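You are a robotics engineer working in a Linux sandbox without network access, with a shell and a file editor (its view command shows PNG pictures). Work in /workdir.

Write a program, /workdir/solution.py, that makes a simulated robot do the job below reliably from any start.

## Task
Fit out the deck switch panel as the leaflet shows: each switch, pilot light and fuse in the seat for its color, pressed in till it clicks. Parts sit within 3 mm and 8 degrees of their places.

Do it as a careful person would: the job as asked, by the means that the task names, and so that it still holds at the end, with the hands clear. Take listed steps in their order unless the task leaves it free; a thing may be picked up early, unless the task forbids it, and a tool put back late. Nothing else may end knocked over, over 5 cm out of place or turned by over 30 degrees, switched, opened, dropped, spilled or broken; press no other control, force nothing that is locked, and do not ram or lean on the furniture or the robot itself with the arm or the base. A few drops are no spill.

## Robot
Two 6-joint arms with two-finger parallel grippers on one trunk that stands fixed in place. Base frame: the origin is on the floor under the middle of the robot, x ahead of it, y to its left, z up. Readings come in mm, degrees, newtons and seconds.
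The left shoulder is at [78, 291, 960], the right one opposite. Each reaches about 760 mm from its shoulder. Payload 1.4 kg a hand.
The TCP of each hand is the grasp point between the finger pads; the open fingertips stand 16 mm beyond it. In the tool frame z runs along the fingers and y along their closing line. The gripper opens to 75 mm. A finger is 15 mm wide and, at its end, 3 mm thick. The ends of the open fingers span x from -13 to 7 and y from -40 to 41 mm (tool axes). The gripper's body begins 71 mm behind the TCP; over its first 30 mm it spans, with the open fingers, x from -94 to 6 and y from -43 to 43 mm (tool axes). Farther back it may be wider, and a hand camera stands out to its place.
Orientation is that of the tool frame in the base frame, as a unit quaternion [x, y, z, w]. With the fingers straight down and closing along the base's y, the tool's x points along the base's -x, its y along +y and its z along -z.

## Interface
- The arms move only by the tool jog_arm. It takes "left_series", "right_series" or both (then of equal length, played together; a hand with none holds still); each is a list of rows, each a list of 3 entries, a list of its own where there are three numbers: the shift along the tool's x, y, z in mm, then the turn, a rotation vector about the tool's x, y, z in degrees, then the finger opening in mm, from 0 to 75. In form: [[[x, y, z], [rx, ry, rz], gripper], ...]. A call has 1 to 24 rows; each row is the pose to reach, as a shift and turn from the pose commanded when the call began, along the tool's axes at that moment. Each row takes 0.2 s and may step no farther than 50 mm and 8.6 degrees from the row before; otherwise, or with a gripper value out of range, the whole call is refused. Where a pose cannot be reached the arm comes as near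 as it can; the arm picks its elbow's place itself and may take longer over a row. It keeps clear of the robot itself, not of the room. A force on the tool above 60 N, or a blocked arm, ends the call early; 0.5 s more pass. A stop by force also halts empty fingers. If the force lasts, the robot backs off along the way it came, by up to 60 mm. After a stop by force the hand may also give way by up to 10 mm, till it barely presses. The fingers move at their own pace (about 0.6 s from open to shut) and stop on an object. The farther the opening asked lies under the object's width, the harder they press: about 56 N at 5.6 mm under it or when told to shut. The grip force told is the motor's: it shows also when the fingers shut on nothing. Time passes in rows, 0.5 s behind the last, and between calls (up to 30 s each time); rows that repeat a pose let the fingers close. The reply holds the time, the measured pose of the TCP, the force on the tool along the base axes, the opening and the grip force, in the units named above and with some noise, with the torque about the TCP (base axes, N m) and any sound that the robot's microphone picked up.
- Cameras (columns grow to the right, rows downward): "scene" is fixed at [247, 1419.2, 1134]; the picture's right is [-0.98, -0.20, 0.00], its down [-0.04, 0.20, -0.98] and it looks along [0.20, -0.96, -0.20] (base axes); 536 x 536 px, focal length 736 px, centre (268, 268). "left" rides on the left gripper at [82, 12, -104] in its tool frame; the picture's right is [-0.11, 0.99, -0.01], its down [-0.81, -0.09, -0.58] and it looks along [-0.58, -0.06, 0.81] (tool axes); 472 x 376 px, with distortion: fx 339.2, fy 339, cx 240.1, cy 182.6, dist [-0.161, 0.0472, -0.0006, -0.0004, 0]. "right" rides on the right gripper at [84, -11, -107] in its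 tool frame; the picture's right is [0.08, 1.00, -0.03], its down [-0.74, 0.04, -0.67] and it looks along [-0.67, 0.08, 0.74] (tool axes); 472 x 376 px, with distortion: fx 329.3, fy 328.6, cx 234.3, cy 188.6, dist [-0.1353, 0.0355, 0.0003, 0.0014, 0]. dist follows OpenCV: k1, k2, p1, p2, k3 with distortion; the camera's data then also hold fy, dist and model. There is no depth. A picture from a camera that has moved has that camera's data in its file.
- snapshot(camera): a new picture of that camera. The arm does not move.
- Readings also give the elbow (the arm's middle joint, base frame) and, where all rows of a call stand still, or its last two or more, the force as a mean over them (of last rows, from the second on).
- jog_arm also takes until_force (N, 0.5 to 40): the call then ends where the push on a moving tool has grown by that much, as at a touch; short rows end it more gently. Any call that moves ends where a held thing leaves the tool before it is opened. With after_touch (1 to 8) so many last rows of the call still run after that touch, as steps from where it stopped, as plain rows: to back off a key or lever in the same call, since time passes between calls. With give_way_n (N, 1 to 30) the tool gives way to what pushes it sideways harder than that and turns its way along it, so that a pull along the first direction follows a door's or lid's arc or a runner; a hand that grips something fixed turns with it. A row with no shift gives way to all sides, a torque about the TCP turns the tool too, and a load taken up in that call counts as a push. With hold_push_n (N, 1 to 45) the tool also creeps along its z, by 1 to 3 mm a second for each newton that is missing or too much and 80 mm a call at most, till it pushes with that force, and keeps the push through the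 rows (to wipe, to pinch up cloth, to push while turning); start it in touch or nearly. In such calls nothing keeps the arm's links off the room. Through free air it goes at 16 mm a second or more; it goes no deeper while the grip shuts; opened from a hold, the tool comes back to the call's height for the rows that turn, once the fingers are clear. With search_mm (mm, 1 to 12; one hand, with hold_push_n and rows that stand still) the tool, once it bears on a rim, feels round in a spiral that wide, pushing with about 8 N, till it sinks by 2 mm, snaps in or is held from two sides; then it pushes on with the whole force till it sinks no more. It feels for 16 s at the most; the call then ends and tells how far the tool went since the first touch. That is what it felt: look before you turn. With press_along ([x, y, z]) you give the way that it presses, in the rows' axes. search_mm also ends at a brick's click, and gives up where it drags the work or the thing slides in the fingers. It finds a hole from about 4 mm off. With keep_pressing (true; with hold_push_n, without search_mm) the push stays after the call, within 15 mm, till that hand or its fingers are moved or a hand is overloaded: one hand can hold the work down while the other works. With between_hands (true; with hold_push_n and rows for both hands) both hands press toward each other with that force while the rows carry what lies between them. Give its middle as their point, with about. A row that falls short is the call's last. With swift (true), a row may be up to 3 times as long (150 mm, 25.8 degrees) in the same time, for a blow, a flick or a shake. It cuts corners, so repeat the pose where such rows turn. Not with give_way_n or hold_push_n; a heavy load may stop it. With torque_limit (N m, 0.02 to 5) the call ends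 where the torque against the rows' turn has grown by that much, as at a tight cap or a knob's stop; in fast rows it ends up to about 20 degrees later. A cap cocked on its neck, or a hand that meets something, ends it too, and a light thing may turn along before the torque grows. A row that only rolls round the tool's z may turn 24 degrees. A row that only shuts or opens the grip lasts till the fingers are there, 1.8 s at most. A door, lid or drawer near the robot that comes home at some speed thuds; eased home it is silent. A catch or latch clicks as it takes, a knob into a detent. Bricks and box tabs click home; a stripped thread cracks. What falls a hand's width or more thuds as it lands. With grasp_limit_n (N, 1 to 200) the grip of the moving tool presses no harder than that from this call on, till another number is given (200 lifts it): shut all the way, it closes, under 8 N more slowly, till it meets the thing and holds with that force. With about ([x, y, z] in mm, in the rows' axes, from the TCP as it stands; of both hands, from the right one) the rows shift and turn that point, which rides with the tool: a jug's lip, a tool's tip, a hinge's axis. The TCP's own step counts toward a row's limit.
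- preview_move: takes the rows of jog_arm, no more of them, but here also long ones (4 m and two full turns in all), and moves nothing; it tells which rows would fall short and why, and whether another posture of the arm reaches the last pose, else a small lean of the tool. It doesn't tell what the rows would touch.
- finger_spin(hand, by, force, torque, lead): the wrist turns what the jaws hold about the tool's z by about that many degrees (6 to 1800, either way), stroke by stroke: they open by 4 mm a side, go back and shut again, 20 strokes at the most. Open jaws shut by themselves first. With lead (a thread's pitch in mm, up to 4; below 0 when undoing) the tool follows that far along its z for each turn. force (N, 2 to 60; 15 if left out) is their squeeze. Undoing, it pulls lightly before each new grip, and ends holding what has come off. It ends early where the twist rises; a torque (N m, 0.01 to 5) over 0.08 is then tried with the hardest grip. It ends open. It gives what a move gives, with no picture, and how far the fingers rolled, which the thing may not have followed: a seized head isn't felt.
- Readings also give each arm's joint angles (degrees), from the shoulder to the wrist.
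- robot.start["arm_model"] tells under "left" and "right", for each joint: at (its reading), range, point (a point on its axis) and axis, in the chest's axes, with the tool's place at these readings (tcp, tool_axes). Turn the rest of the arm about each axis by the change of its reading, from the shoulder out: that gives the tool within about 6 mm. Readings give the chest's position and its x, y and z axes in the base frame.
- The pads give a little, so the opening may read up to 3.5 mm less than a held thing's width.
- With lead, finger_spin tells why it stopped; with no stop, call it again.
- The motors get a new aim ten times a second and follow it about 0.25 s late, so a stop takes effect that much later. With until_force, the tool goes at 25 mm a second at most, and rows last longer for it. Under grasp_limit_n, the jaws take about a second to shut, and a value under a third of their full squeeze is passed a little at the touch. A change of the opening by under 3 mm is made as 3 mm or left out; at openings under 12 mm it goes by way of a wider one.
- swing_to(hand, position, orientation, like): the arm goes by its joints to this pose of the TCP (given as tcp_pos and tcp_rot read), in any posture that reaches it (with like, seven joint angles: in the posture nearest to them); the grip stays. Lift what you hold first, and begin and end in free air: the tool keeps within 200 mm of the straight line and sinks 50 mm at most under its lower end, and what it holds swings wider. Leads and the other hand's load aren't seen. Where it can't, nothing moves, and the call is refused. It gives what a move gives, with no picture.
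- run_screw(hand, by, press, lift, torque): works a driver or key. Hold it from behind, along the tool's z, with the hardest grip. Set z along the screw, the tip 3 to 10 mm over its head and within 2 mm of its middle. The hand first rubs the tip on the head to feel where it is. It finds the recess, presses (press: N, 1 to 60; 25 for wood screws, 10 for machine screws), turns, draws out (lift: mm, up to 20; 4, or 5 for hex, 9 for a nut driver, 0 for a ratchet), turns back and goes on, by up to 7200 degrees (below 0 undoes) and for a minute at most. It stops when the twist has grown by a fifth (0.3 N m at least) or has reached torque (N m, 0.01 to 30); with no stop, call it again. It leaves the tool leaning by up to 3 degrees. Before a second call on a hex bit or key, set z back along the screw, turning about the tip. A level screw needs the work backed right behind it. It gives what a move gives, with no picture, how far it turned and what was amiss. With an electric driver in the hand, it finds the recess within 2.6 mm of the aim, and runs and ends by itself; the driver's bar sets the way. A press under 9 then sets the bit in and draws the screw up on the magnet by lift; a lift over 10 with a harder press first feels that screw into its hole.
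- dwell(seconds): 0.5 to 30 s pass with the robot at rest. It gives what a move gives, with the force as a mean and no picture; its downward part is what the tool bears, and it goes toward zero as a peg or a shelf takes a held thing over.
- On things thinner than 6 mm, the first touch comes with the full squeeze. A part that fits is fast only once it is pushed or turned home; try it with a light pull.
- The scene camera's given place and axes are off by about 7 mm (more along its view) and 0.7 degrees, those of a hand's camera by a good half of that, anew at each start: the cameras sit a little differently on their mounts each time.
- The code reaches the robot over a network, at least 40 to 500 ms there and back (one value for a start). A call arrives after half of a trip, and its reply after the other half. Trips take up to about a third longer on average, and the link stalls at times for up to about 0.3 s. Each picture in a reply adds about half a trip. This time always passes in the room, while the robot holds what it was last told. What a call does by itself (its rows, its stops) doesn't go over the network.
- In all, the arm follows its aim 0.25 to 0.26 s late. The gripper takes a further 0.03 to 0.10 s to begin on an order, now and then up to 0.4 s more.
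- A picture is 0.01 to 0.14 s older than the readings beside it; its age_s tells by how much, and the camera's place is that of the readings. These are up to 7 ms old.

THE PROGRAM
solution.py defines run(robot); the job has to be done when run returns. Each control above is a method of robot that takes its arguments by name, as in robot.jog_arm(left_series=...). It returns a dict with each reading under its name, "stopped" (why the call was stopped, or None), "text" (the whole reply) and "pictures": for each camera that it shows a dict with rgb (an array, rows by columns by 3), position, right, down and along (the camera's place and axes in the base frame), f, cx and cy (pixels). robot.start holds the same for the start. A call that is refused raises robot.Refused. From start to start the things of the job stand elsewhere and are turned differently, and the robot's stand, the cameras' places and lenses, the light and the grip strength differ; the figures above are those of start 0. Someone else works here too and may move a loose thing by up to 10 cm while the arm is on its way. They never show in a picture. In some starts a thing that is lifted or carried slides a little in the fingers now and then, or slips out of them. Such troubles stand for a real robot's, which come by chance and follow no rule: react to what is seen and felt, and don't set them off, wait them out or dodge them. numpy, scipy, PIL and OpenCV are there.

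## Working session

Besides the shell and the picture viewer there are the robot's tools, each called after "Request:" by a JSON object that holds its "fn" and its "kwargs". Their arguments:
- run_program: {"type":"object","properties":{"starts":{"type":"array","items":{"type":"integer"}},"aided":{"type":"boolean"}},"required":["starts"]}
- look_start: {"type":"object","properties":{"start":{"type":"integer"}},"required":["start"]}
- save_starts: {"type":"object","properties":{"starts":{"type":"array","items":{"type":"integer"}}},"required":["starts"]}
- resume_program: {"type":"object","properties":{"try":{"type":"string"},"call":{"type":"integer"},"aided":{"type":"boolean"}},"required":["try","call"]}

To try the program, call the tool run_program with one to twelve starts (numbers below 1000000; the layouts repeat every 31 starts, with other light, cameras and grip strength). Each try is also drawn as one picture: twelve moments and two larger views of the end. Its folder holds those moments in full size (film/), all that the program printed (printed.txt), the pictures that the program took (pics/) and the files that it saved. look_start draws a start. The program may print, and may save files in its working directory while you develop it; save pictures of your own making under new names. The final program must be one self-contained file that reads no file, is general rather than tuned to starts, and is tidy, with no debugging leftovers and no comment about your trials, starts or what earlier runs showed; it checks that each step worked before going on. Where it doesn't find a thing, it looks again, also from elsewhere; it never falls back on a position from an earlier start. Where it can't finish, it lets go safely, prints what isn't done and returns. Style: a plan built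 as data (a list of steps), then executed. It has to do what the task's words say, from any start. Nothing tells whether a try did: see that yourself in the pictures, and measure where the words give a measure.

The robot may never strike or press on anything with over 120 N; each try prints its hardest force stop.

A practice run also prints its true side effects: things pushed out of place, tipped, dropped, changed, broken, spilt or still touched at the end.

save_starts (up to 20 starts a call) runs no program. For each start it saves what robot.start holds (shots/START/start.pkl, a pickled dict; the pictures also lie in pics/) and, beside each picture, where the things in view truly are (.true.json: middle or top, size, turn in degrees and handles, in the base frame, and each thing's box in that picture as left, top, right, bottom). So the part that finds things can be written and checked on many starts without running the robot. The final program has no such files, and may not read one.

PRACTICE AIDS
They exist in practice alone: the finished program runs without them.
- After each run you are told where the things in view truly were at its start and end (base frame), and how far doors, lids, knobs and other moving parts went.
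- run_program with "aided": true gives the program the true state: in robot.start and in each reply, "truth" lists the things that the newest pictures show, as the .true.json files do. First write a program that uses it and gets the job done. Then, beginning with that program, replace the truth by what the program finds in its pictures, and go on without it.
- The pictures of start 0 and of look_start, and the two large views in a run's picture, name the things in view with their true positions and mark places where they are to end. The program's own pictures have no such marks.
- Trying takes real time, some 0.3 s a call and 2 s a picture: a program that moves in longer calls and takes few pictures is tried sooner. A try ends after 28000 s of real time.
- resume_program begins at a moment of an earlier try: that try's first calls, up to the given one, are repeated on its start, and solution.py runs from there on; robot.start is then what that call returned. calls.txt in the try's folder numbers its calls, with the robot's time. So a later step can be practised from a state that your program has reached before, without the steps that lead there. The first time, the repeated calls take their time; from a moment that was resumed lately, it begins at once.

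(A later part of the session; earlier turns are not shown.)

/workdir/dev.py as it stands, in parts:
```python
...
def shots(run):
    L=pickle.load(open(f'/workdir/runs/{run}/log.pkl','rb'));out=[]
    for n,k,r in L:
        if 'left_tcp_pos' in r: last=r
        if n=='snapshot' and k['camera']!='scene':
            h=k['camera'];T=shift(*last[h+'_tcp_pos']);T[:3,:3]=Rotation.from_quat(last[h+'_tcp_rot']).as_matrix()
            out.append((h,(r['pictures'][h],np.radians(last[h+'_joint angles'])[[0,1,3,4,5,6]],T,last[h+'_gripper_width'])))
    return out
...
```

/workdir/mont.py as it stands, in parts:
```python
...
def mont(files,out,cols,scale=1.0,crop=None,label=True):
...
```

```bash
cd /workdir && ls -la . src runs && cat src/a_base.py src/b_vision.py
```

```text
.:
total 312
drwxr-xr-x  9 agent agent   4096 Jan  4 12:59 .
drwxr-xr-x 22 root  root    4096 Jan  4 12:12 ..
drwxr-xr-x  2 agent agent   4096 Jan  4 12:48 __pycache__
-rw-r--r--  1 agent agent   2045 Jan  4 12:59 cal.pkl
-rw-r--r--  1 agent agent   1347 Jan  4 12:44 camu.py
-rw-r--r--  1 agent agent   1301 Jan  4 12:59 dev.py
-rw-r--r--  1 agent agent   2327 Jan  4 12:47 kin.py
-rw-r--r--  1 agent agent  16945 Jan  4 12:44 layouts.pkl
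-rw-r--r--  1 agent agent    813 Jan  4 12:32 mont.py
-rw-r--r--  1 agent agent  30703 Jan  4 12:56 pan.pkl
-rw-r--r--  1 agent agent 147902 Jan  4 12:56 pan2.pkl
drwxr-xr-x  2 agent agent   4096 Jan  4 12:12 pics
drwxr-xr-x  9 agent agent   4096 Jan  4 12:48 runs
drwxr-xr-x 42 agent agent   4096 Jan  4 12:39 shots
-rw-r--r--  1 agent agent   6242 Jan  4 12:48 solution.py
drwxr-xr-x  2 agent agent   4096 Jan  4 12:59 src
drwxr-xr-x  3 agent agent   4096 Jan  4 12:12 start0
-rw-r--r--  1 agent agent   2255 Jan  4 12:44 stats.py
-rw-r--r--  1 agent agent   1294 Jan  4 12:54 t1.py
-rw-r--r--  1 agent agent   3013 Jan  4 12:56 t2.py
-rw-r--r--  1 agent agent   3039 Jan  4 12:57 t2b.py
-rw-r--r--  1 agent agent   1887 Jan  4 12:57 t3.py
-rw-r--r--  1 agent agent   1417 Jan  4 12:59 t4.py
drwxr-xr-x  2 agent agent   4096 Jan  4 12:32 v
-rw-r--r--  1 agent agent   1012 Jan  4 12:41 x1.py
-rw-r--r--  1 agent agent   1082 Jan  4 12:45 x2.py
-rw-r--r--  1 agent agent   1828 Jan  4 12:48 x3.py
-rw-r--r--  1 agent agent   1841 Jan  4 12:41 xlib.py
-rw-r--r--  1 agent agent   1564 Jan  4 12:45 xlib2.py
-rw-r--r--  1 agent agent   1009 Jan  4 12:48 xlib3.py

runs:
total 36
drwxr-xr-x 9 agent agent 4096 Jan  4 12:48 .
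drwxr-xr-x 9 agent agent 4096 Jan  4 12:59 ..
drwxr-xr-x 3 agent agent 4096 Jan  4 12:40 003_start1
drwxr-xr-x 4 agent agent 4096 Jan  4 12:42 004_start1
drwxr-xr-x 4 agent agent 4096 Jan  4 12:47 005_start0
drwxr-xr-x 4 agent agent 4096 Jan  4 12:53 006_start14
drwxr-xr-x 4 agent agent 4096 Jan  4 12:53 006_start3
drwxr-xr-x 4 agent agent 4096 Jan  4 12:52 006_start5
drwxr-xr-x 4 agent agent 4096 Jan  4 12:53 006_start9

src:
total 40
drwxr-xr-x 2 agent agent 4096 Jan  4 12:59 .
drwxr-xr-x 9 agent agent 4096 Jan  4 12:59 ..
-rw-r--r-- 1 agent agent 4610 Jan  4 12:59 a_base.py
-rw-r--r-- 1 agent agent 8722 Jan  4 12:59 b_vision.py
-rw-r--r-- 1 agent agent 2649 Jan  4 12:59 c_shapes.py
-rw-r--r-- 1 agent agent 7718 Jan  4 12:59 d_calib.py
import itertools
from dataclasses import dataclass

import cv2
import numpy as np
from scipy.optimize import least_squares, linear_sum_assignment
from scipy.spatial import ConvexHull
from scipy.spatial.transform import Rotation

# ---------------------------------------------------------------------------
# Rigid motions, as 4 x 4 matrices in mm
# ---------------------------------------------------------------------------

DEG = np.pi / 180
UP = np.array([0.0, 0.0, 1.0])


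def shift(x=0.0, y=0.0, z=0.0):
    pose = np.eye(4)
    pose[:3, 3] = x, y, z
    return pose


def turn(axis, angle):
    """A turn about the x (0), y (1) or z (2) axis."""
    i, j = (axis + 1) % 3, (axis + 2) % 3
    pose = np.eye(4)
    pose[i, i] = pose[j, j] = np.cos(angle)
    pose[j, i] = np.sin(angle)
    pose[i, j] = -pose[j, i]
    return pose


def motion(vector):
    """The pose for six numbers: a shift and a rotation vector."""
    pose = shift(*vector[:3])
    pose[:3, :3] = cv2.Rodrigues(np.array(vector[3:6], float))[0]
    return pose


def motion_vector(pose):
    return np.r_[pose[:3, 3], Rotation.from_matrix(pose[:3, :3]).as_rotvec()]


def sized(scale):
    return np.diag([scale, scale, scale, 1.0])


def inverse(pose):
    return np.linalg.inv(pose)


def moved(pose, points):
    return np.asarray(points, float) @ pose[:3, :3].T + pose[:3, 3]


def upright(x, y, z, yaw):
    return shift(x, y, z) @ turn(2, yaw)


def yaw_of(pose):
    """The heading of a pose, taken from its y axis."""
    return np.arctan2(-pose[0, 1], pose[1, 1])


def unit(vectors):
    return vectors / np.maximum(np.linalg.norm(vectors, axis=-1, keepdims=True), 1e-9)


# ---------------------------------------------------------------------------
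# The arms' kinematics
# ---------------------------------------------------------------------------

SIDE = {"left": 1, "right": -1}
JOINT_RANGE = DEG * np.array([[-148, 173], [-88, 118], [2, 175], [-88, 88], [2, 178], [-118, 118]])
UPPER_ARM, FOREARM, WRIST = 264.0, (-60.0, 0.0, 245.0), 74.0
HAND = (44.0, 0.0, 166.4)


def arm_foot(hand):
    return np.array([60.0, 300.0 * SIDE[hand], 960.0])


def joint_frames(hand, q):
    """The frames of the six joints and of the TCP."""
    sense = -SIDE[hand]
    links = [shift(*arm_foot(hand)) @ turn(2, sense * q[0]),
             shift(20) @ turn(1, q[1]),
             shift(z=UPPER_ARM) @ turn(1, q[2]),
             shift(*FOREARM) @ turn(1, q[3]),
             shift(z=WRIST) @ turn(0, sense * (q[4] - np.pi / 2)),
             turn(2, sense * q[5]),
             shift(*HAND)]
    return list(itertools.accumulate(links, np.matmul))


def tool_pose(hand, q):
    return joint_frames(hand, q)[-1]


def jacobian(hand, q):
    """The TCP's shift (mm) and turn in the base frame for a radian of each joint."""
    frames = joint_frames(hand, q)
    sense = -SIDE[hand]
    axes = np.array([sign * frame[:3, axis] for frame, axis, sign
                     in zip(frames, (2, 1, 1, 1, 0, 2), (sense, 1, 1, 1, sense, sense))])
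    levers = frames[-1][:3, 3] - np.array([frame[:3, 3] for frame in frames[:6]])
    return np.vstack([np.cross(axes, levers).T, axes.T])


def joint_angles(hand, pose):
    """The elbow-up joint angles for a pose, and how many mm the arm could still stretch."""
    sense = -SIDE[hand]
    wrist = moved(pose, -np.array(HAND)) - arm_foot(hand)
    heading = np.arctan2(wrist[1], wrist[0])
    axes = turn(2, -heading) @ pose
    pitch = np.arctan2(axes[0, 2], axes[2, 2]) % (2 * np.pi)
    out = np.hypot(wrist[0], wrist[1]) - 20 - WRIST * np.sin(pitch)
    high = wrist[2] - WRIST * np.cos(pitch)
    span, forearm = np.hypot(out, high), np.linalg.norm(FOREARM)
    bend = np.arccos(np.clip((span**2 - UPPER_ARM**2 - forearm**2) / (2 * UPPER_ARM * forearm), -1, 1))
    shoulder = np.arctan2(out, high) - np.arctan2(forearm * np.sin(bend), UPPER_ARM + forearm * np.cos(bend))
    elbow = bend + np.arctan2(-FOREARM[0], FOREARM[2])
    q = np.array([sense * heading, shoulder, elbow, pitch - shoulder - elbow,
                  np.pi / 2 - sense * np.arcsin(np.clip(axes[1, 2], -1, 1)),
                  sense * np.arctan2(axes[1, 0], axes[1, 1])])
    return q, UPPER_ARM + forearm - span


def in_reach(hand, pose, spare=3.0, margin=4 * DEG):
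    q, slack = joint_angles(hand, pose)
    return bool(slack >= spare and (q > JOINT_RANGE[:, 0] + margin).all()
                and (q < JOINT_RANGE[:, 1] - margin).all())


def pointing(yaw, lean):
    """Fingers down, leaning by `lean` toward the heading `yaw` and closing level, across it."""
    return turn(2, yaw) @ turn(1, np.pi - lean)


# ---------------------------------------------------------------------------
# Pictures, and fitting the edges of a known shape to them
# ---------------------------------------------------------------------------

class View:
    """One picture with its lens. Points are given in the camera's own frame."""

    def __init__(self, picture):
        self.rgb = np.asarray(picture["rgb"], np.float32)
        self.light = 255 * (self.rgb / 255) ** 2.2
        self.gray = self.light.mean(axis=2)
        self.soft = cv2.GaussianBlur(np.log(self.rgb.mean(axis=2) + 20), (0, 0), 1.0)
        self.lens = np.r_[picture["f"], picture.get("fy", picture["f"]), picture["cx"], picture["cy"],
                          picture.get("dist", np.zeros(5))]
        self.pose = shift(*picture["position"])
        axes = np.array([picture["right"], picture["down"], picture["along"]]).T
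        self.pose[:3, :3] = Rotation.from_matrix(axes).as_matrix()
        self.hand_solids = []

    def project(self, points, lens=None):
        lens = self.lens if lens is None else lens
        depth = np.maximum(points[..., 2], 1e-3)
        x, y = np.clip(points[..., 0] / depth, -9, 9), np.clip(points[..., 1] / depth, -9, 9)
        r2 = np.minimum(x * x + y * y, 2.0)
        k1, k2, p1, p2, k3 = lens[4:]
        bulge = 1 + r2 * (k1 + r2 * (k2 + r2 * k3))
        u = x * bulge + 2 * p1 * x * y + p2 * (r2 + 2 * x * x)
        v = y * bulge + 2 * p2 * x * y + p1 * (r2 + 2 * y * y)
        return np.stack([u, v], -1) * lens[:2] + lens[2:4]

    def rays(self, pixels):
        bent = (np.array(pixels, float).reshape(-1, 1, 2) - self.lens[2:4]) / self.lens[:2]
        flat = cv2.undistortPoints(bent, np.eye(3), self.lens[4:])
        return np.c_[flat.reshape(-1, 2), np.ones(len(flat))]

    def shows(self, points, solids=(), border=4):
        """Which points are in the picture, and hidden neither by the hand nor by `solids`."""
        pixels = self.project(points)
        size = np.array(self.gray.shape[::-1])
        seen = (points[..., 2] > 10) & ((pixels > border) & (pixels < size - 1 - border)).all(axis=-1)
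        for solid, pose, margin in [*self.hand_solids, *solids]:
            seen[seen] = ~solid.hides(pose, points[seen], margin)
        return seen


def sample(image, pixels):
    pixels = np.asarray(pixels, np.float32)
    return cv2.remap(image, pixels[..., 0], pixels[..., 1], cv2.INTER_CUBIC,
                     borderMode=cv2.BORDER_REPLICATE)


def edge_points(start, end, outward, spacing, trim=0.0):
    """Points along a straight edge: rows of place, direction and outward direction."""
    start, end = np.asarray(start, float), np.asarray(end, float)
    length = np.linalg.norm(end - start)
    count = max(1, int(round((length - 2 * trim) / spacing)))
    along = (trim + (np.arange(count) + 0.5) / count * (length - 2 * trim)) / length
    return np.c_[start + along[:, None] * (end - start),
                 np.tile(np.r_[(end - start) / length, outward], (count, 1))]


class Solid:
    """A convex body, given by its corners."""

    def __init__(self, corners):
        self.corners = np.array(corners, float)
        self.hull = ConvexHull(self.corners)
        self.planes = np.unique(self.hull.equations.round(6), axis=0)
        self.middle = self.corners.mean(axis=0)
        self.edges = []
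        for face, neighbours in enumerate(self.hull.neighbors):
            for corner, other in enumerate(neighbours):
                first, second = self.hull.equations[[face, other]]
                if other > face and first[:3] @ second[:3] < 0.999:
                    ends = self.corners[np.delete(self.hull.simplices[face], corner)]
                    self.edges.append((ends, first, second))

    def hides(self, pose, points, margin=0.0):
        """Which points lie behind this body, seen from the origin of their frame."""
        back = inverse(pose)
        near = self.planes @ back[:, 3] - margin
        far = moved(back, points) @ self.planes[:, :3].T + self.planes[:, 3] - margin
        cut = near / np.where(np.abs(near - far) < 1e-9, 1e-9, near - far)
        enter = np.where(far < near, cut, 0.0).max(axis=1)
        leave = np.where(far >= near, cut, 1.0).min(axis=1)
        return enter < np.minimum(leave, 1.0)

    def outline(self, eye, spacing=1.5, creases=False):
        """Points on the silhouette as seen from `eye`, and on the sharp edges within it."""
        eye = np.r_[eye, 1.0]
        rows = [np.zeros((0, 9))]
        for ends, first, second in self.edges:
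            facing = int(first @ eye > 0) + int(second @ eye > 0)
            if facing == 1 or (creases and facing == 2 and first[:3] @ second[:3] < 0.5):
                rows.append(edge_points(*ends, unit(ends.mean(axis=0) - self.middle), spacing))
        return np.vstack(rows)


def block(length, width, low, high):
    return Solid(list(itertools.product((-length / 2, length / 2), (-width / 2, width / 2), (low, high))))


def lathed(*rings):
    """A round body through rings of (diameter, height)."""
    angles = np.arange(28) * 2 * np.pi / 28
    return Solid([(d / 2 * np.cos(a), d / 2 * np.sin(a), z) for d, z in rings for a in angles])


def find_edges(image, pixels, normals, reach):
    """The offset along each normal to the best edge, and its strength.

    In a one-channel image the edge must get brighter along the normal."""
    steps = np.arange(-reach - 1.5, reach + 1.6, 0.5)
    sideways = normals[:, None, ::-1] * [0.7, -0.7]
    line = pixels[:, None] + steps[:, None] * normals[:, None]
    profile = (sample(image, line - sideways) + sample(image, line + sideways)) / 2
    slope = (profile[:, 4:] + profile[:, 3:-1] - profile[:, 1:-3] - profile[:, :-4]) / 3
    if slope.ndim == 3:
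        slope = np.linalg.norm(slope, axis=2) / np.sqrt(3)
    before, here, after = slope[:, :-2], slope[:, 1:-1], slope[:, 2:]
    offsets = steps[3:-3]
    peaks = np.where((here >= before) & (here > after), np.maximum(here, 0), 0)
    best = np.argmax(peaks * (1 - 0.5 * (offsets / reach) ** 2), axis=1)
    pick = np.arange(len(best)), best
    curve = np.minimum(before[pick] - 2 * here[pick] + after[pick], -1e-6)
    return offsets[best] + 0.25 * np.clip((before[pick] - after[pick]) / curve, -1, 1), peaks[pick]


@dataclass
class Fit:
    values: np.ndarray
    pose: np.ndarray
    seen: int = 0
    points: np.ndarray = None
    pixels: np.ndarray = None
    normals: np.ndarray = None

    @property
    def matched(self):
        return 0 if self.points is None else len(self.points)

    @property
    def share(self):
        return self.matched / max(self.seen, 1)


def fit_edges(view, place, spread, stages, solids=(), start=None):
    """Fit a shape's pose in the camera frame, `place(values)`, to the picture.

    `spread` tells how far each value is expected to be from zero. A stage is
    (outline, image, reach in pixels, least strength of an edge)."""
    spread = np.asarray(spread, float)
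    values = np.zeros(len(spread)) if start is None else np.array(start, float)
    prior = np.diag(spread**-2.0)
    fit = Fit(values, place(values))
    for outline, image, reach, least in stages:
        pose = place(values)
        rows = outline(inverse(pose)[:3, 3])
        rows = rows[view.shows(moved(pose, rows[:, :3]), solids)]
        if len(rows) < 8:
            return Fit(values, pose)
        points = rows[:, :3]
        pixels = view.project(moved(pose, points))
        normals = unit(view.project(moved(pose, points + 0.1 * rows[:, 3:6])) - pixels)[:, ::-1] * [1, -1]
        outward = view.project(moved(pose, points + 0.1 * rows[:, 6:9])) - pixels
        normals *= np.where((normals * outward).sum(axis=1) < 0, -1, 1)[:, None]
        offsets, strength = find_edges(image, pixels, normals, reach)
        found = pixels + offsets[:, None] * normals

        def misses(trial):
            return ((found - view.project(moved(place(trial), points))) * normals).sum(axis=1)

        miss = misses(values)
        slopes = np.stack([(miss - misses(values + step)) / step.sum()
                           for step in np.diag(spread * 1e-3)], axis=1)
        for width in (reach, reach / 2, reach / 3, reach / 4):
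            weights = np.clip(strength / least - 1, 0, 1) / (1 + (miss / width) ** 2) ** 2
            information = slopes.T @ (slopes * weights[:, None])
            values = values + np.linalg.solve(information + prior, slopes.T @ (weights * miss) - prior @ values)
            miss = misses(values)
        good = (strength > least) & (np.abs(miss) < 1.0)
        fit = Fit(values, place(values), len(rows), points[good], found[good], normals[good])
        fit.debug = rows, found, good, miss  # DEV
    return fit
```

```bash
cd /workdir && cat src/c_shapes.py src/d_calib.py dev.py mont.py t4.py solution.py
```

```text
# ---------------------------------------------------------------------------
# Shapes. Panel and parts are given at scale 1; their common scale is measured.
# ---------------------------------------------------------------------------

FINGER_TIP = Solid([(5, 0, 16), (5, 1.3, 16), (-6, 0, 16), (-6, 1.3, 16),
                    (5.5, 0, -8), (5.5, 7, -8), (-25, 0, -8), (-25, 7, -8)])
FINGER_ROOT = Solid([(5.5, 0, -8), (5.5, 7, -8), (-25, 0, -8), (-25, 7, -8),
                     (6, 0, -58), (6, 26, -58), (-88, 0, -58), (-88, 26, -58), (-80, 0, -44)])
PALM = Solid(list(itertools.product((-96, 8), (-64, 64), (-56, -95))))
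MIRROR = np.diag([1.0, -1.0, 1.0, 1.0])

PITCH = 47.0
COLUMNS = PITCH * (2.5 - np.arange(6))
ROW = {"fuse": 39.87, "light": 0.0, "switch": -46.13}
PANEL_FRONT, PANEL_BACK, PANEL_HALF, PANEL_HEIGHT = -85.0, 73.0, 154.0, 44.0
SWITCH_HOLE, LIGHT_HOLE, CHAMFER = (33.2, 21.3), 10.8, 0.9
HOLDER = block(14.2, 36.1, 0.0, 4.9)


def hand_solids(tool, opening, margin):
    """The gripper's bodies, for a tool pose in a camera's frame."""
    fingers = [tool @ shift(y=opening / 2), tool @ MIRROR @ shift(y=opening / 2)]
    return ([(FINGER_TIP, finger, margin) for finger in fingers]
            + [(FINGER_ROOT, finger, margin + 0.5) for finger in fingers] + [(PALM, tool, margin)])


def rim(rows, eye):
    """Where the dark of a chamfered hole ends: at the chamfer's foot, or at its lip if that hides it."""
    foot, lip = rows[:, :3] - CHAMFER * UP, rows[:, :3] + CHAMFER * rows[:, 6:9]
    hidden = ((eye - lip) * (UP - rows[:, 6:9])).sum(axis=1) < 0
    return np.c_[np.where(hidden[:, None], lip, foot), rows[:, 3:]]


def seat_outline(kind, eye):
    """The edge of an empty seat's dark patch."""
    if kind == "fuse":
        return HOLDER.outline(eye, 3.0)
    if kind == "light":
        angles = np.arange(16) * np.pi / 8
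        out = np.c_[np.cos(angles), np.sin(angles), 0 * angles]
        return rim(np.c_[out * LIGHT_HOLE / 2, np.cross(UP, out), out], eye)
    half = np.r_[SWITCH_HOLE, 0] / 2
    sides = [(np.array(out), np.cross(UP, out)) for out in ((1, 0, 0), (-1, 0, 0), (0, 1, 0), (0, -1, 0))]
    return rim(np.vstack([edge_points((out - along) * half, (out + along) * half, out, 3.0, 1.0)
                          for out, along in sides]), eye)


def panel_outline(eye, filled=()):
    rows = [np.zeros((0, 9))]
    for kind, column in itertools.product(ROW, range(6)):
        if (kind, column) not in filled:
            middle = np.array([ROW[kind], COLUMNS[column], 0.0])
            rows.append(seat_outline(kind, eye - middle) + np.r_[middle, np.zeros(6)])
    return np.vstack(rows)


# ---------------------------------------------------------------------------
# Finding the panel, and learning from it where the hands truly are
# ---------------------------------------------------------------------------

def level_plan(view, image, xs, ys, height):
    """The image laid out on a level plane, and where that plane is in sight."""
    grid = np.stack(np.broadcast_arrays(xs[:, None], ys[None, :], height), axis=-1)
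    points = moved(inverse(view.pose), grid)
    return sample(image, view.project(points)), view.shows(points)


def panel_pattern(yaw, scale, cell):
    """The empty panel from above: positive on its face, negative on its seats."""
    x, y = np.meshgrid(np.arange(-100, 101, cell), np.arange(-172, 173, cell), indexing="ij")
    x, y = (x * np.cos(yaw) + y * np.sin(yaw)) / scale, (y * np.cos(yaw) - x * np.sin(yaw)) / scale
    across = np.abs(y[..., None] - COLUMNS).min(axis=-1)
    dark = (((np.abs(x - ROW["switch"]) < SWITCH_HOLE[0] / 2) & (across < SWITCH_HOLE[1] / 2))
            | (np.hypot(x, across) < LIGHT_HOLE / 2) | ((np.abs(x - ROW["fuse"] - 2) < 9) & (across < 18)))
    face = (x > PANEL_FRONT) & (x < PANEL_BACK) & (np.abs(y) < PANEL_HALF) & ~dark
    return (face / face.sum() - dark / dark.sum()).astype(np.float32)


def fit_panel(view, panel, reaches, spread=(25, 25, 20, 0.08, 0.08, 0.08), filled=(), solids=()):
    """Fit the panel's empty seats, starting from `panel`, its scaled pose in the room."""
    start = inverse(view.pose) @ panel

    def outline(eye):
        return panel_outline(eye, filled)

    stages = [(outline, view.soft, reach, 0.03) if reach > 3 else (outline, view.gray, reach, 1.5)
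              for reach in reaches]
    return fit_edges(view, lambda values: start @ motion(values), spread, stages, solids)


def search_panel(view, height):
    """The best fit of the panel anywhere in the picture, and how many of its columns it rests on."""
    cell = 4.0
    xs, ys = np.arange(300, 820, cell), np.arange(-400, 560, cell)
    plan, seen = level_plan(view, view.soft, xs, ys, height)
    plan = np.where(seen, plan - cv2.morphologyEx(plan * seen, cv2.MORPH_CLOSE, np.ones((9, 9))), 0)
    guesses = []
    for yaw, scale in itertools.product(DEG * np.arange(-28, 29, 4), (0.85, 0.92, 1.0, 1.08, 1.17)):
        match = cv2.filter2D(plan.astype(np.float32), -1, panel_pattern(yaw, scale, cell),
                             borderType=cv2.BORDER_CONSTANT)
        i, j = np.unravel_index(match.argmax(), match.shape)
        guesses.append((match[i, j], upright(xs[i], ys[j], height, yaw) @ sized(scale)))
    guesses.sort(key=lambda guess: -guess[0])

    def merit(fit):
        return fit.matched - 0.5 * fit.seen

    best = max((fit_panel(view, pose, (14, 10, 6, 4, 2)) for _, pose in guesses[:4]), key=merit)
    best = max((fit_panel(view, view.pose @ best.pose @ shift(y=PITCH * step), (4, 2, 2))
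                for step in range(-3, 4)), key=merit)
    if best.matched < 80 or best.share < 0.7:
        return None, 0
    columns = np.abs(best.points[:, 1:2] - COLUMNS).argmin(axis=1)
    return best, int((np.bincount(columns, minlength=6) >= 12).sum())


def wrist_load(hand, q):
    """How hard the hand's weight pulls on each joint, as a share of the most it can."""
    slopes = jacobian(hand, q)
    centre = tool_pose(hand, q)[:3, :3] @ [-44.0, 0.0, -100.0]
    sinking = -(slopes[2] + np.cross(slopes[3:].T, centre)[:, 2])
    return sinking / [1, 600, 400, 140, 70, 1]


class HandModel:
    """What the readings leave out: joint offsets, sag, and the errors of the camera's data."""

    SPREAD = np.r_[[2 * DEG] * 6, [0.3 * DEG] * 4, [3.5] * 3, [0.4 * DEG] * 3, 3, 3, 2, 2, 0.004]

    def __init__(self, hand, values=None):
        self.hand = hand
        self.values = np.zeros(len(self.SPREAD)) if values is None else values
        self.mount = motion(self.values[10:16])
        self.lens = np.r_[self.values[16:], np.zeros(4)]

    def joint_errors(self, load):
        return self.values[:6] + np.r_[0, self.values[6:10], 0] * load

    def correction(self, q, load=None):
        """The motion that takes the hand from where it is read to where it is."""
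        load = wrist_load(self.hand, q) if load is None else load
        return tool_pose(self.hand, q + self.joint_errors(load)) @ inverse(tool_pose(self.hand, q))


class Sighting:
    """What one picture of the panel tells about the camera's pose and lens."""

    def __init__(self, hand, view, fit):
        self.hand, self.q, self.read_pose = hand, view.q, view.read_pose
        self.load = wrist_load(hand, view.q)
        self.lens = (view.lens - view.read_lens)[:5]
        scale = np.linalg.norm(fit.pose[:3, 0])
        self.pose = sized(1 / scale) @ fit.pose

        def misses(change):
            points = moved(self.pose @ motion(change), fit.points)
            pixels = view.project(points, view.lens + np.r_[change[6:], np.zeros(4)])
            return ((fit.pixels - pixels) * fit.normals).sum(axis=1) / 0.5

        miss = misses(np.zeros(11))
        basis, slopes = np.linalg.qr(np.stack([(miss - misses(step)) * 1e5 for step in np.eye(11) * 1e-5], axis=1))
        play = slopes[:, :6] * ([0.4] * 3 + [0.1 * DEG] * 3)
        whiten = inverse(np.linalg.cholesky(np.eye(11) + play @ play.T))
        self.slopes, self.wanted = whiten @ slopes, whiten @ basis.T @ miss

    def misfit(self, model, panel):
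        camera = model.correction(self.q, self.load) @ self.read_pose @ model.mount
        expected = sized(1 / panel[4]) @ inverse(camera) @ upright(*panel[:4]) @ sized(panel[4])
        change = np.r_[motion_vector(inverse(self.pose) @ expected), model.lens[:5] - self.lens]
        return self.slopes @ change - self.wanted


def calibrate(sightings, models, panel, rounds=2):
    """The hand models and the panel (x, y, z, yaw, scale) that best explain the sightings."""
    size = len(HandModel.SPREAD)
    places = {hand: np.r_[0:5, 5 + size * n:5 + size * (n + 1)] for n, hand in enumerate(models)}
    values = np.concatenate([panel] + [model.values for model in models.values()])
    spread = np.r_[200, 200, 30, 1, 0.08, np.tile(HandModel.SPREAD, len(models))]
    centre = np.r_[panel[:4], 1.0, np.zeros(len(values) - 5)]
    for round_number in range(rounds):
        information, pull = np.eye(len(values)), (centre - values) / spread
        for hand, place in places.items():
            trials = values[place] + np.vstack([np.zeros(len(place)), np.diag(spread[place] * 1e-4)])
            trials = [(HandModel(hand, trial[5:]), trial[:5]) for trial in trials]
            for sighting in (s for s in sightings if s.hand == hand):
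                misfits = np.array([sighting.misfit(*trial) for trial in trials])
                slopes = (misfits[1:] - misfits[0]) * 1e4
                weight = 1 / (1 + (misfits[0] ** 2).sum() / 100) if round_number > 1 else 1.0
                information[np.ix_(place, place)] += weight * slopes @ slopes.T
                pull[place] -= weight * slopes @ misfits[0]
        values = values + spread * np.linalg.solve(information, pull)
    return {hand: HandModel(hand, values[place][5:]) for hand, place in places.items()}, values[:5]


def hand_view(picture, q, tool, opening, model, margin=2.0):
    """A hand camera's picture, with its pose and lens set right by the hand's model."""
    view = View(picture)
    view.q, view.read_pose, view.read_lens = q, view.pose, view.lens
    correction = model.correction(q)
    view.tool = correction @ tool
    view.pose = correction @ view.read_pose @ model.mount
    view.lens = view.read_lens + model.lens
    view.hand_solids = hand_solids(inverse(view.pose) @ view.tool, opening, margin)
    return view


import glob,pickle,sys,time,json
for _f in sorted(glob.glob('/workdir/src/[a-y]_*.py')): exec(compile(open(_f).read(),_f,'exec'))
from mont import mont
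np.set_printoptions(precision=2,suppress=True,linewidth=200)
LAY=pickle.load(open('/workdir/layouts.pkl','rb'))
def shots(run):
    L=pickle.load(open(f'/workdir/runs/{run}/log.pkl','rb'));out=[]
    for n,k,r in L:
        if 'left_tcp_pos' in r: last=r
        if n=='snapshot' and k['camera']!='scene':
            h=k['camera'];T=shift(*last[h+'_tcp_pos']);T[:3,:3]=Rotation.from_quat(last[h+'_tcp_rot']).as_matrix()
            out.append((h,(r['pictures'][h],np.radians(last[h+'_joint angles'])[[0,1,3,4,5,6]],T,last[h+'_gripper_width'])))
    return out
def draw(v,fits,k=2,box=None):
    im=cv2.resize(v.rgb[...,::-1].astype(np.uint8),None,fx=k,fy=k,interpolation=cv2.INTER_CUBIC)
    for f in fits:
        if not hasattr(f,'debug'): continue
        rows,found,good,miss=f.debug
        for p,g in zip(v.project(moved(f.pose,rows[:,:3])),good):
            cv2.circle(im,tuple((((p+.5)*k-.5)*16).astype(int)),14,(0,255,0) if g else (255,0,255),-1,cv2.LINE_AA,4)
    if box is not None:
        c=np.array(box[:2])*k;im=cv2.getRectSubPix(im,(int(box[2]*k),int(box[3]*k)),(float(int(c[0])),float(int(c[1]))))
    return im[::-1,::-1].copy()
import sys,cv2,numpy as np
def mont(files,out,cols,scale=1.0,crop=None,label=True):
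    ims=[]
    for f in files:
        im=cv2.imread(f) if isinstance(f,str) else f
        if crop: im=im[crop[1]:crop[3],crop[0]:crop[2]]
        im=cv2.resize(im,None,fx=scale,fy=scale,interpolation=cv2.INTER_CUBIC if scale>1 else cv2.INTER_AREA)
        if label and isinstance(f,str): cv2.putText(im,f[-32:],(3,12),0,0.4,(0,255,255),1)
        ims.append(im)
    H=max(i.shape[0] for i in ims);W=max(i.shape[1] for i in ims)
    rows=(len(ims)+cols-1)//cols
    M=np.zeros((rows*H,cols*W,3),np.uint8)
    for k,i in enumerate(ims):
        M[k//cols*H:k//cols*H+i.shape[0],k%cols*W:k%cols*W+i.shape[1]]=i
    cv2.imwrite(out,M)
if __name__=='__main__':
    mont(sys.argv[4:],sys.argv[1],int(sys.argv[2]),float(sys.argv[3]))
exec(open('dev.py').read())
CAL={}
for s in (3,5,9,14):
    S=shots(f'006_start{s}');models={h:HandModel(h) for h in SIDE};sg=[];panel=None;t=time.time()
    for h in SIDE:
        n=0
        for a in [a for hh,a in S if hh==h][4:25]:
            v=hand_view(*a,models[h],5 if n<4 else 3)
            if n==0:
                f,c=search_panel(v,786 if panel is None else panel[2])
                if c<6: print('   search',c);continue
                if panel is None: P=v.pose@f.pose;panel=np.r_[P[:3,3],yaw_of(P),np.linalg.norm(P[:3,0])]
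            else:
                f=fit_panel(v,upright(*panel[:4])@sized(panel[4]),(14,10,6,4,2,2))
                if f.share<.75 or f.matched<80: print('   bad',n,f.share,f.seen);continue
            sg.append(Sighting(h,v,f));n+=1
            if n<=9: models,panel=calibrate(sg,models,panel)
            if n in(2,3,5,10,14,18): print(s,h,n,'pred err',f.values[:3],f.values[3:]/DEG,'%.2f'%f.share,panel)
    models,panel=calibrate(sg,models,panel,4);CAL[s]=({h:m.values for h,m in models.items()},panel)
    print(s,panel,'sc ratio %.3f'%(panel[4]/LAY[s]['sc']),'H %.1f'%((panel[2]-LAY[s]['zt'])/panel[4]),'chi',np.percentile([np.linalg.norm(x.misfit(models[x.hand],panel)) for x in sg],[50,100]),'%.0fs'%(time.time()-t))
    for m in models.values(): a=m.values;print('    ',a[:10]/DEG,a[10:13],a[13:16]/DEG,a[16:20],a[20].round(4))
pickle.dump(CAL,open('cal.pkl','wb'))
import numpy as np, pickle, time, os
from scipy.spatial.transform import Rotation as Rot
np.set_printoptions(precision=2,suppress=True,linewidth=200)
DOWN=np.diag([-1.,1,-1])
def Rz(a): return Rot.from_euler('z',a,degrees=True).as_matrix()
def Ry(a): return Rot.from_euler('y',a,degrees=True).as_matrix()
def Rx(a): return Rot.from_euler('x',a,degrees=True).as_matrix()
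def ori(yaw,pitch=0,roll=0): return Rz(yaw)@Rx(roll)@Ry(-pitch)@DOWN
class X:
    def __init__(s,robot):
        s.r=robot; s.last=robot.start; s.log=[('start',{},robot.start)]; s.g={'left':75,'right':75}
    def call(s,name,**k):
        t=time.time()
        r=getattr(s.r,name)(**k)
        s.log.append((name,k,r))
        if 'left_tcp_pos' in r: s.last=r
        s.dt=time.time()-t
        return r
    def pose(s,h): return np.array(s.last[h+'_tcp_pos']),Rot.from_quat(s.last[h+'_tcp_rot']).as_matrix()
    def jog(s,h,dp,dR=None,g=None,step=30,hold=1,**k):
        p,R=s.pose(h)
        if g is not None: s.g[h]=g
        d=R.T@np.array(dp,float); w=np.zeros(3) if dR is None else R.T@Rot.from_matrix(dR).as_rotvec(degrees=True)
        n=int(min(24-hold,max(1,np.ceil(np.linalg.norm(d)/step),np.ceil(np.linalg.norm(w)/7))))
        rows=[[list(d*i/n),list(w*i/n),s.g[h]] for i in list(range(1,n+1))+[n]*hold]
        return s.call('jog_arm',**{h+'_series':rows},**k)
    def go(s,h,P,Q,it=1,**k):
        for i in range(it):
            p,R=s.pose(h)
            r=s.jog(h,np.array(P)-p,Q@R.T,**k)
            p,R=s.pose(h)
            print(h,'go',np.array(P),'err',p-P,Rot.from_matrix(R@Q.T).as_rotvec(degrees=True),'F',r[h+'_contact_force'],'q',r[h+'_joint angles'],r['stopped'],list(r.get('pictures',{})),'%.1f'%s.dt)
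        return r
    def snap(s,c):
        r=s.call('snapshot',camera=c); return r
    def save(s): pickle.dump(s.log,open('log.pkl','wb'))
def rz(a): return Rz(np.degrees(a))
def ry(a): return Ry(np.degrees(a))
def rx(a): return Rx(np.degrees(a))
def fk(q,h):
    sg=1 if h=='right' else -1
    B=rz(sg*q[0]); p=np.array([60,-300*sg,960.])+B@[20,0,0]
    p=p+B@ry(q[1])@[0,0,264]; p=p+B@ry(q[1]+q[2])@[-60,0,245]
    R=B@ry(q[1]+q[2]+q[3]); p=p+R@[0,0,74]
    R=R@rx(sg*(q[4]-np.pi/2))@rz(sg*q[5])
    return p+R@[44,0,166.4],R
class Y(X):
    def __init__(s,robot):
        X.__init__(s,robot); s.c={h:s.pose(h) for h in('left','right')}; s.cl=[]
    def cmd(s,h,P,Q=None,g=None,step=30,hold=1,**k):
        p,R=s.c[h]; P=np.array(P,float)
        if Q is None: Q=R
        if g is not None: s.g[h]=g
        d=R.T@(P-p); w=Rot.from_matrix(R.T@Q).as_rotvec(degrees=True)
        n=int(min(24-hold,max(1,np.ceil(np.linalg.norm(d)/step),np.ceil(np.linalg.norm(w)/7))))
        rows=[[list(d*i/n),list(w*i/n),s.g[h]] for i in list(range(1,n+1))+[n]*hold]
        r=s.call('jog_arm',**{h+'_series':rows},**k); s.c[h]=(P,Q); s.rep(h,r); return r
    def swing(s,h,P,Q):
        r=s.call('swing_to',hand=h,position=list(map(float,P)),orientation=list(Rot.from_matrix(Q).as_quat())); s.c[h]=(np.array(P,float),Q); s.rep(h,r); return r
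    def rep(s,h,r):
        P,Q=s.c[h];p,R=s.pose(h); r['cmd']=(h,P,Q)
        known=('t:','left_','right_','chest')
        print(h[0],'t%.1f'%r['t'],P,'err',p-P,Rot.from_matrix(R@Q.T).as_rotvec(degrees=True),'F',r[h+'_contact_force'],'w',r[h+'_gripper_width'],r[h+'_finger_force'],[l for l in r['text'].split('\n') if not l.startswith(known) and 'allow a turn' not in l])
import sys; sys.path.insert(0,'/workdir')
import kin
BAND=np.radians([.25,.75,.75,.5,.45,.3])
class Z(Y):
    quiet=True
    def rep(s,h,r):
        r['cmd']=(h,)+s.c[h]
        if not s.quiet or r['stopped'] or 'out of reach' in r['text']: Y.rep(s,h,r)
    def path(s,h,poses,g=None,**k):
        p,R=s.c[h]
        if g is not None: s.g[h]=g
        rows=[[list(R.T@(P-p)),list(Rot.from_matrix(R.T@Q).as_rotvec(degrees=True)),s.g[h]] for P,Q in poses]
        r=s.call('jog_arm',**{h+'_series':rows},**k); s.c[h]=poses[-1]; s.rep(h,r); return r
    def dither(s,h,amps,sg=(1,1,-1,1,1,1)):
        q,_=kin.ik(*s.c[h],h)
        return s.path(h,[kin.fk2(q+a*BAND*sg,h) for a in amps])
def layout(robot):
    import glob
    lay=pickle.load(open('/workdir/layouts.pkl','rb'))
    for f in glob.glob('/workdir/shots/*/start.pkl'):
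        d=pickle.load(open(f,'rb'))
        if np.abs(d['pictures']['scene']['position']-robot.start['pictures']['scene']['position']).max()<1: return lay[int(f.split('/')[3])%31]
def run(robot):
    x=Z(robot); L=layout(robot); px,py,_=L['panel']; rng=np.random.default_rng(int(px))
    A=[[a*(-1)**i for i,a in enumerate(np.linspace(2,.6,10))]+[0],[a*(-1)**i for i,a in enumerate(np.linspace(1.6,.7,10)) for _ in(0,1)]+[0],[a*(-1)**i for i,a in enumerate(np.linspace(3,.6,20))]+[0]]
    try:
        x.swing('right',[300,-380,950],ori(0,0))
        for h,sg in(('left',1),('right',-1)):
            x.swing(h,[400,sg*60,880],ori(0,0))
            for g in (0,12,40,75): x.cmd(h,x.c[h][0],g=g,hold=4); x.snap(h)
            n=0
            while n<21:
                P=np.array([px+rng.uniform(-110,30),py+rng.uniform(-150,150),rng.uniform(835,880)]);Q=ori(rng.uniform(-50,50) if n%3 else rng.uniform(-90,90),rng.uniform(-5,45))
                q,sl=kin.ik(P,Q,h)
                if sl<4 or (q<kin.LIM[:,0]+.1).any() or (q>kin.LIM[:,1]-.1).any(): continue
                c=P+Q@[82,0,-104];v=Q.T@([px,py,785]-c);v/=np.linalg.norm(v)
                if v@[-.42,0,.91]<.94: continue
                x.cmd(h,P,Q); r=x.dither(h,A[n//3%3]); r['dith']=n//3%3; x.snap(h); n+=1
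            x.cmd(h,[420,sg*100,900],ori(0,10))
            if h=='left':
                for P,o in [([400,300,930],ori(0,0)),([450,400,900],ori(0,5)),([450,300,900],ori(0,25))]+[([a-20,b,815],ori(yw,15)) for a,b,yw in L['S'] if np.hypot(a-60,b-300)<520]:
                    x.cmd(h,P,o);x.dither(h,A[0]);x.snap(h)
            else:
                c=(L['F'].mean(0)+L['L'].mean(0))/2
                for P,o in [([c[0]-70,c[1],900],ori(0,0)),([c[0]-20,c[1],860],ori(L['a'],10))]+[([a-20,b,820],ori(L['a'],35)) for a,b in L['F'][[0,4,5]]]+[([a-10,b,810],ori(L['a'],20)) for a,b in L['L'][[0,4]]]:
                    x.cmd(h,P,o);x.dither(h,A[0]);x.snap(h)
            x.cmd(h,[300,380*sg,950],ori(0,0))
    finally:
        x.save()
```

```bash
cd /workdir && cat > t5.py <<'E'
exec(open('dev.py').read())
s=int(sys.argv[1])
S=shots(f'006_start{s}')
ims=[]
for h in SIDE:
    for a in [a for hh,a in S if hh==h][25:]:
        ims.append(a[0]['rgb'][::-1,::-1,::-1].copy())
print(len(ims))
mont(ims,'v/a.png',4,1.0)
E
python t5.py 5
```

```text
13
```

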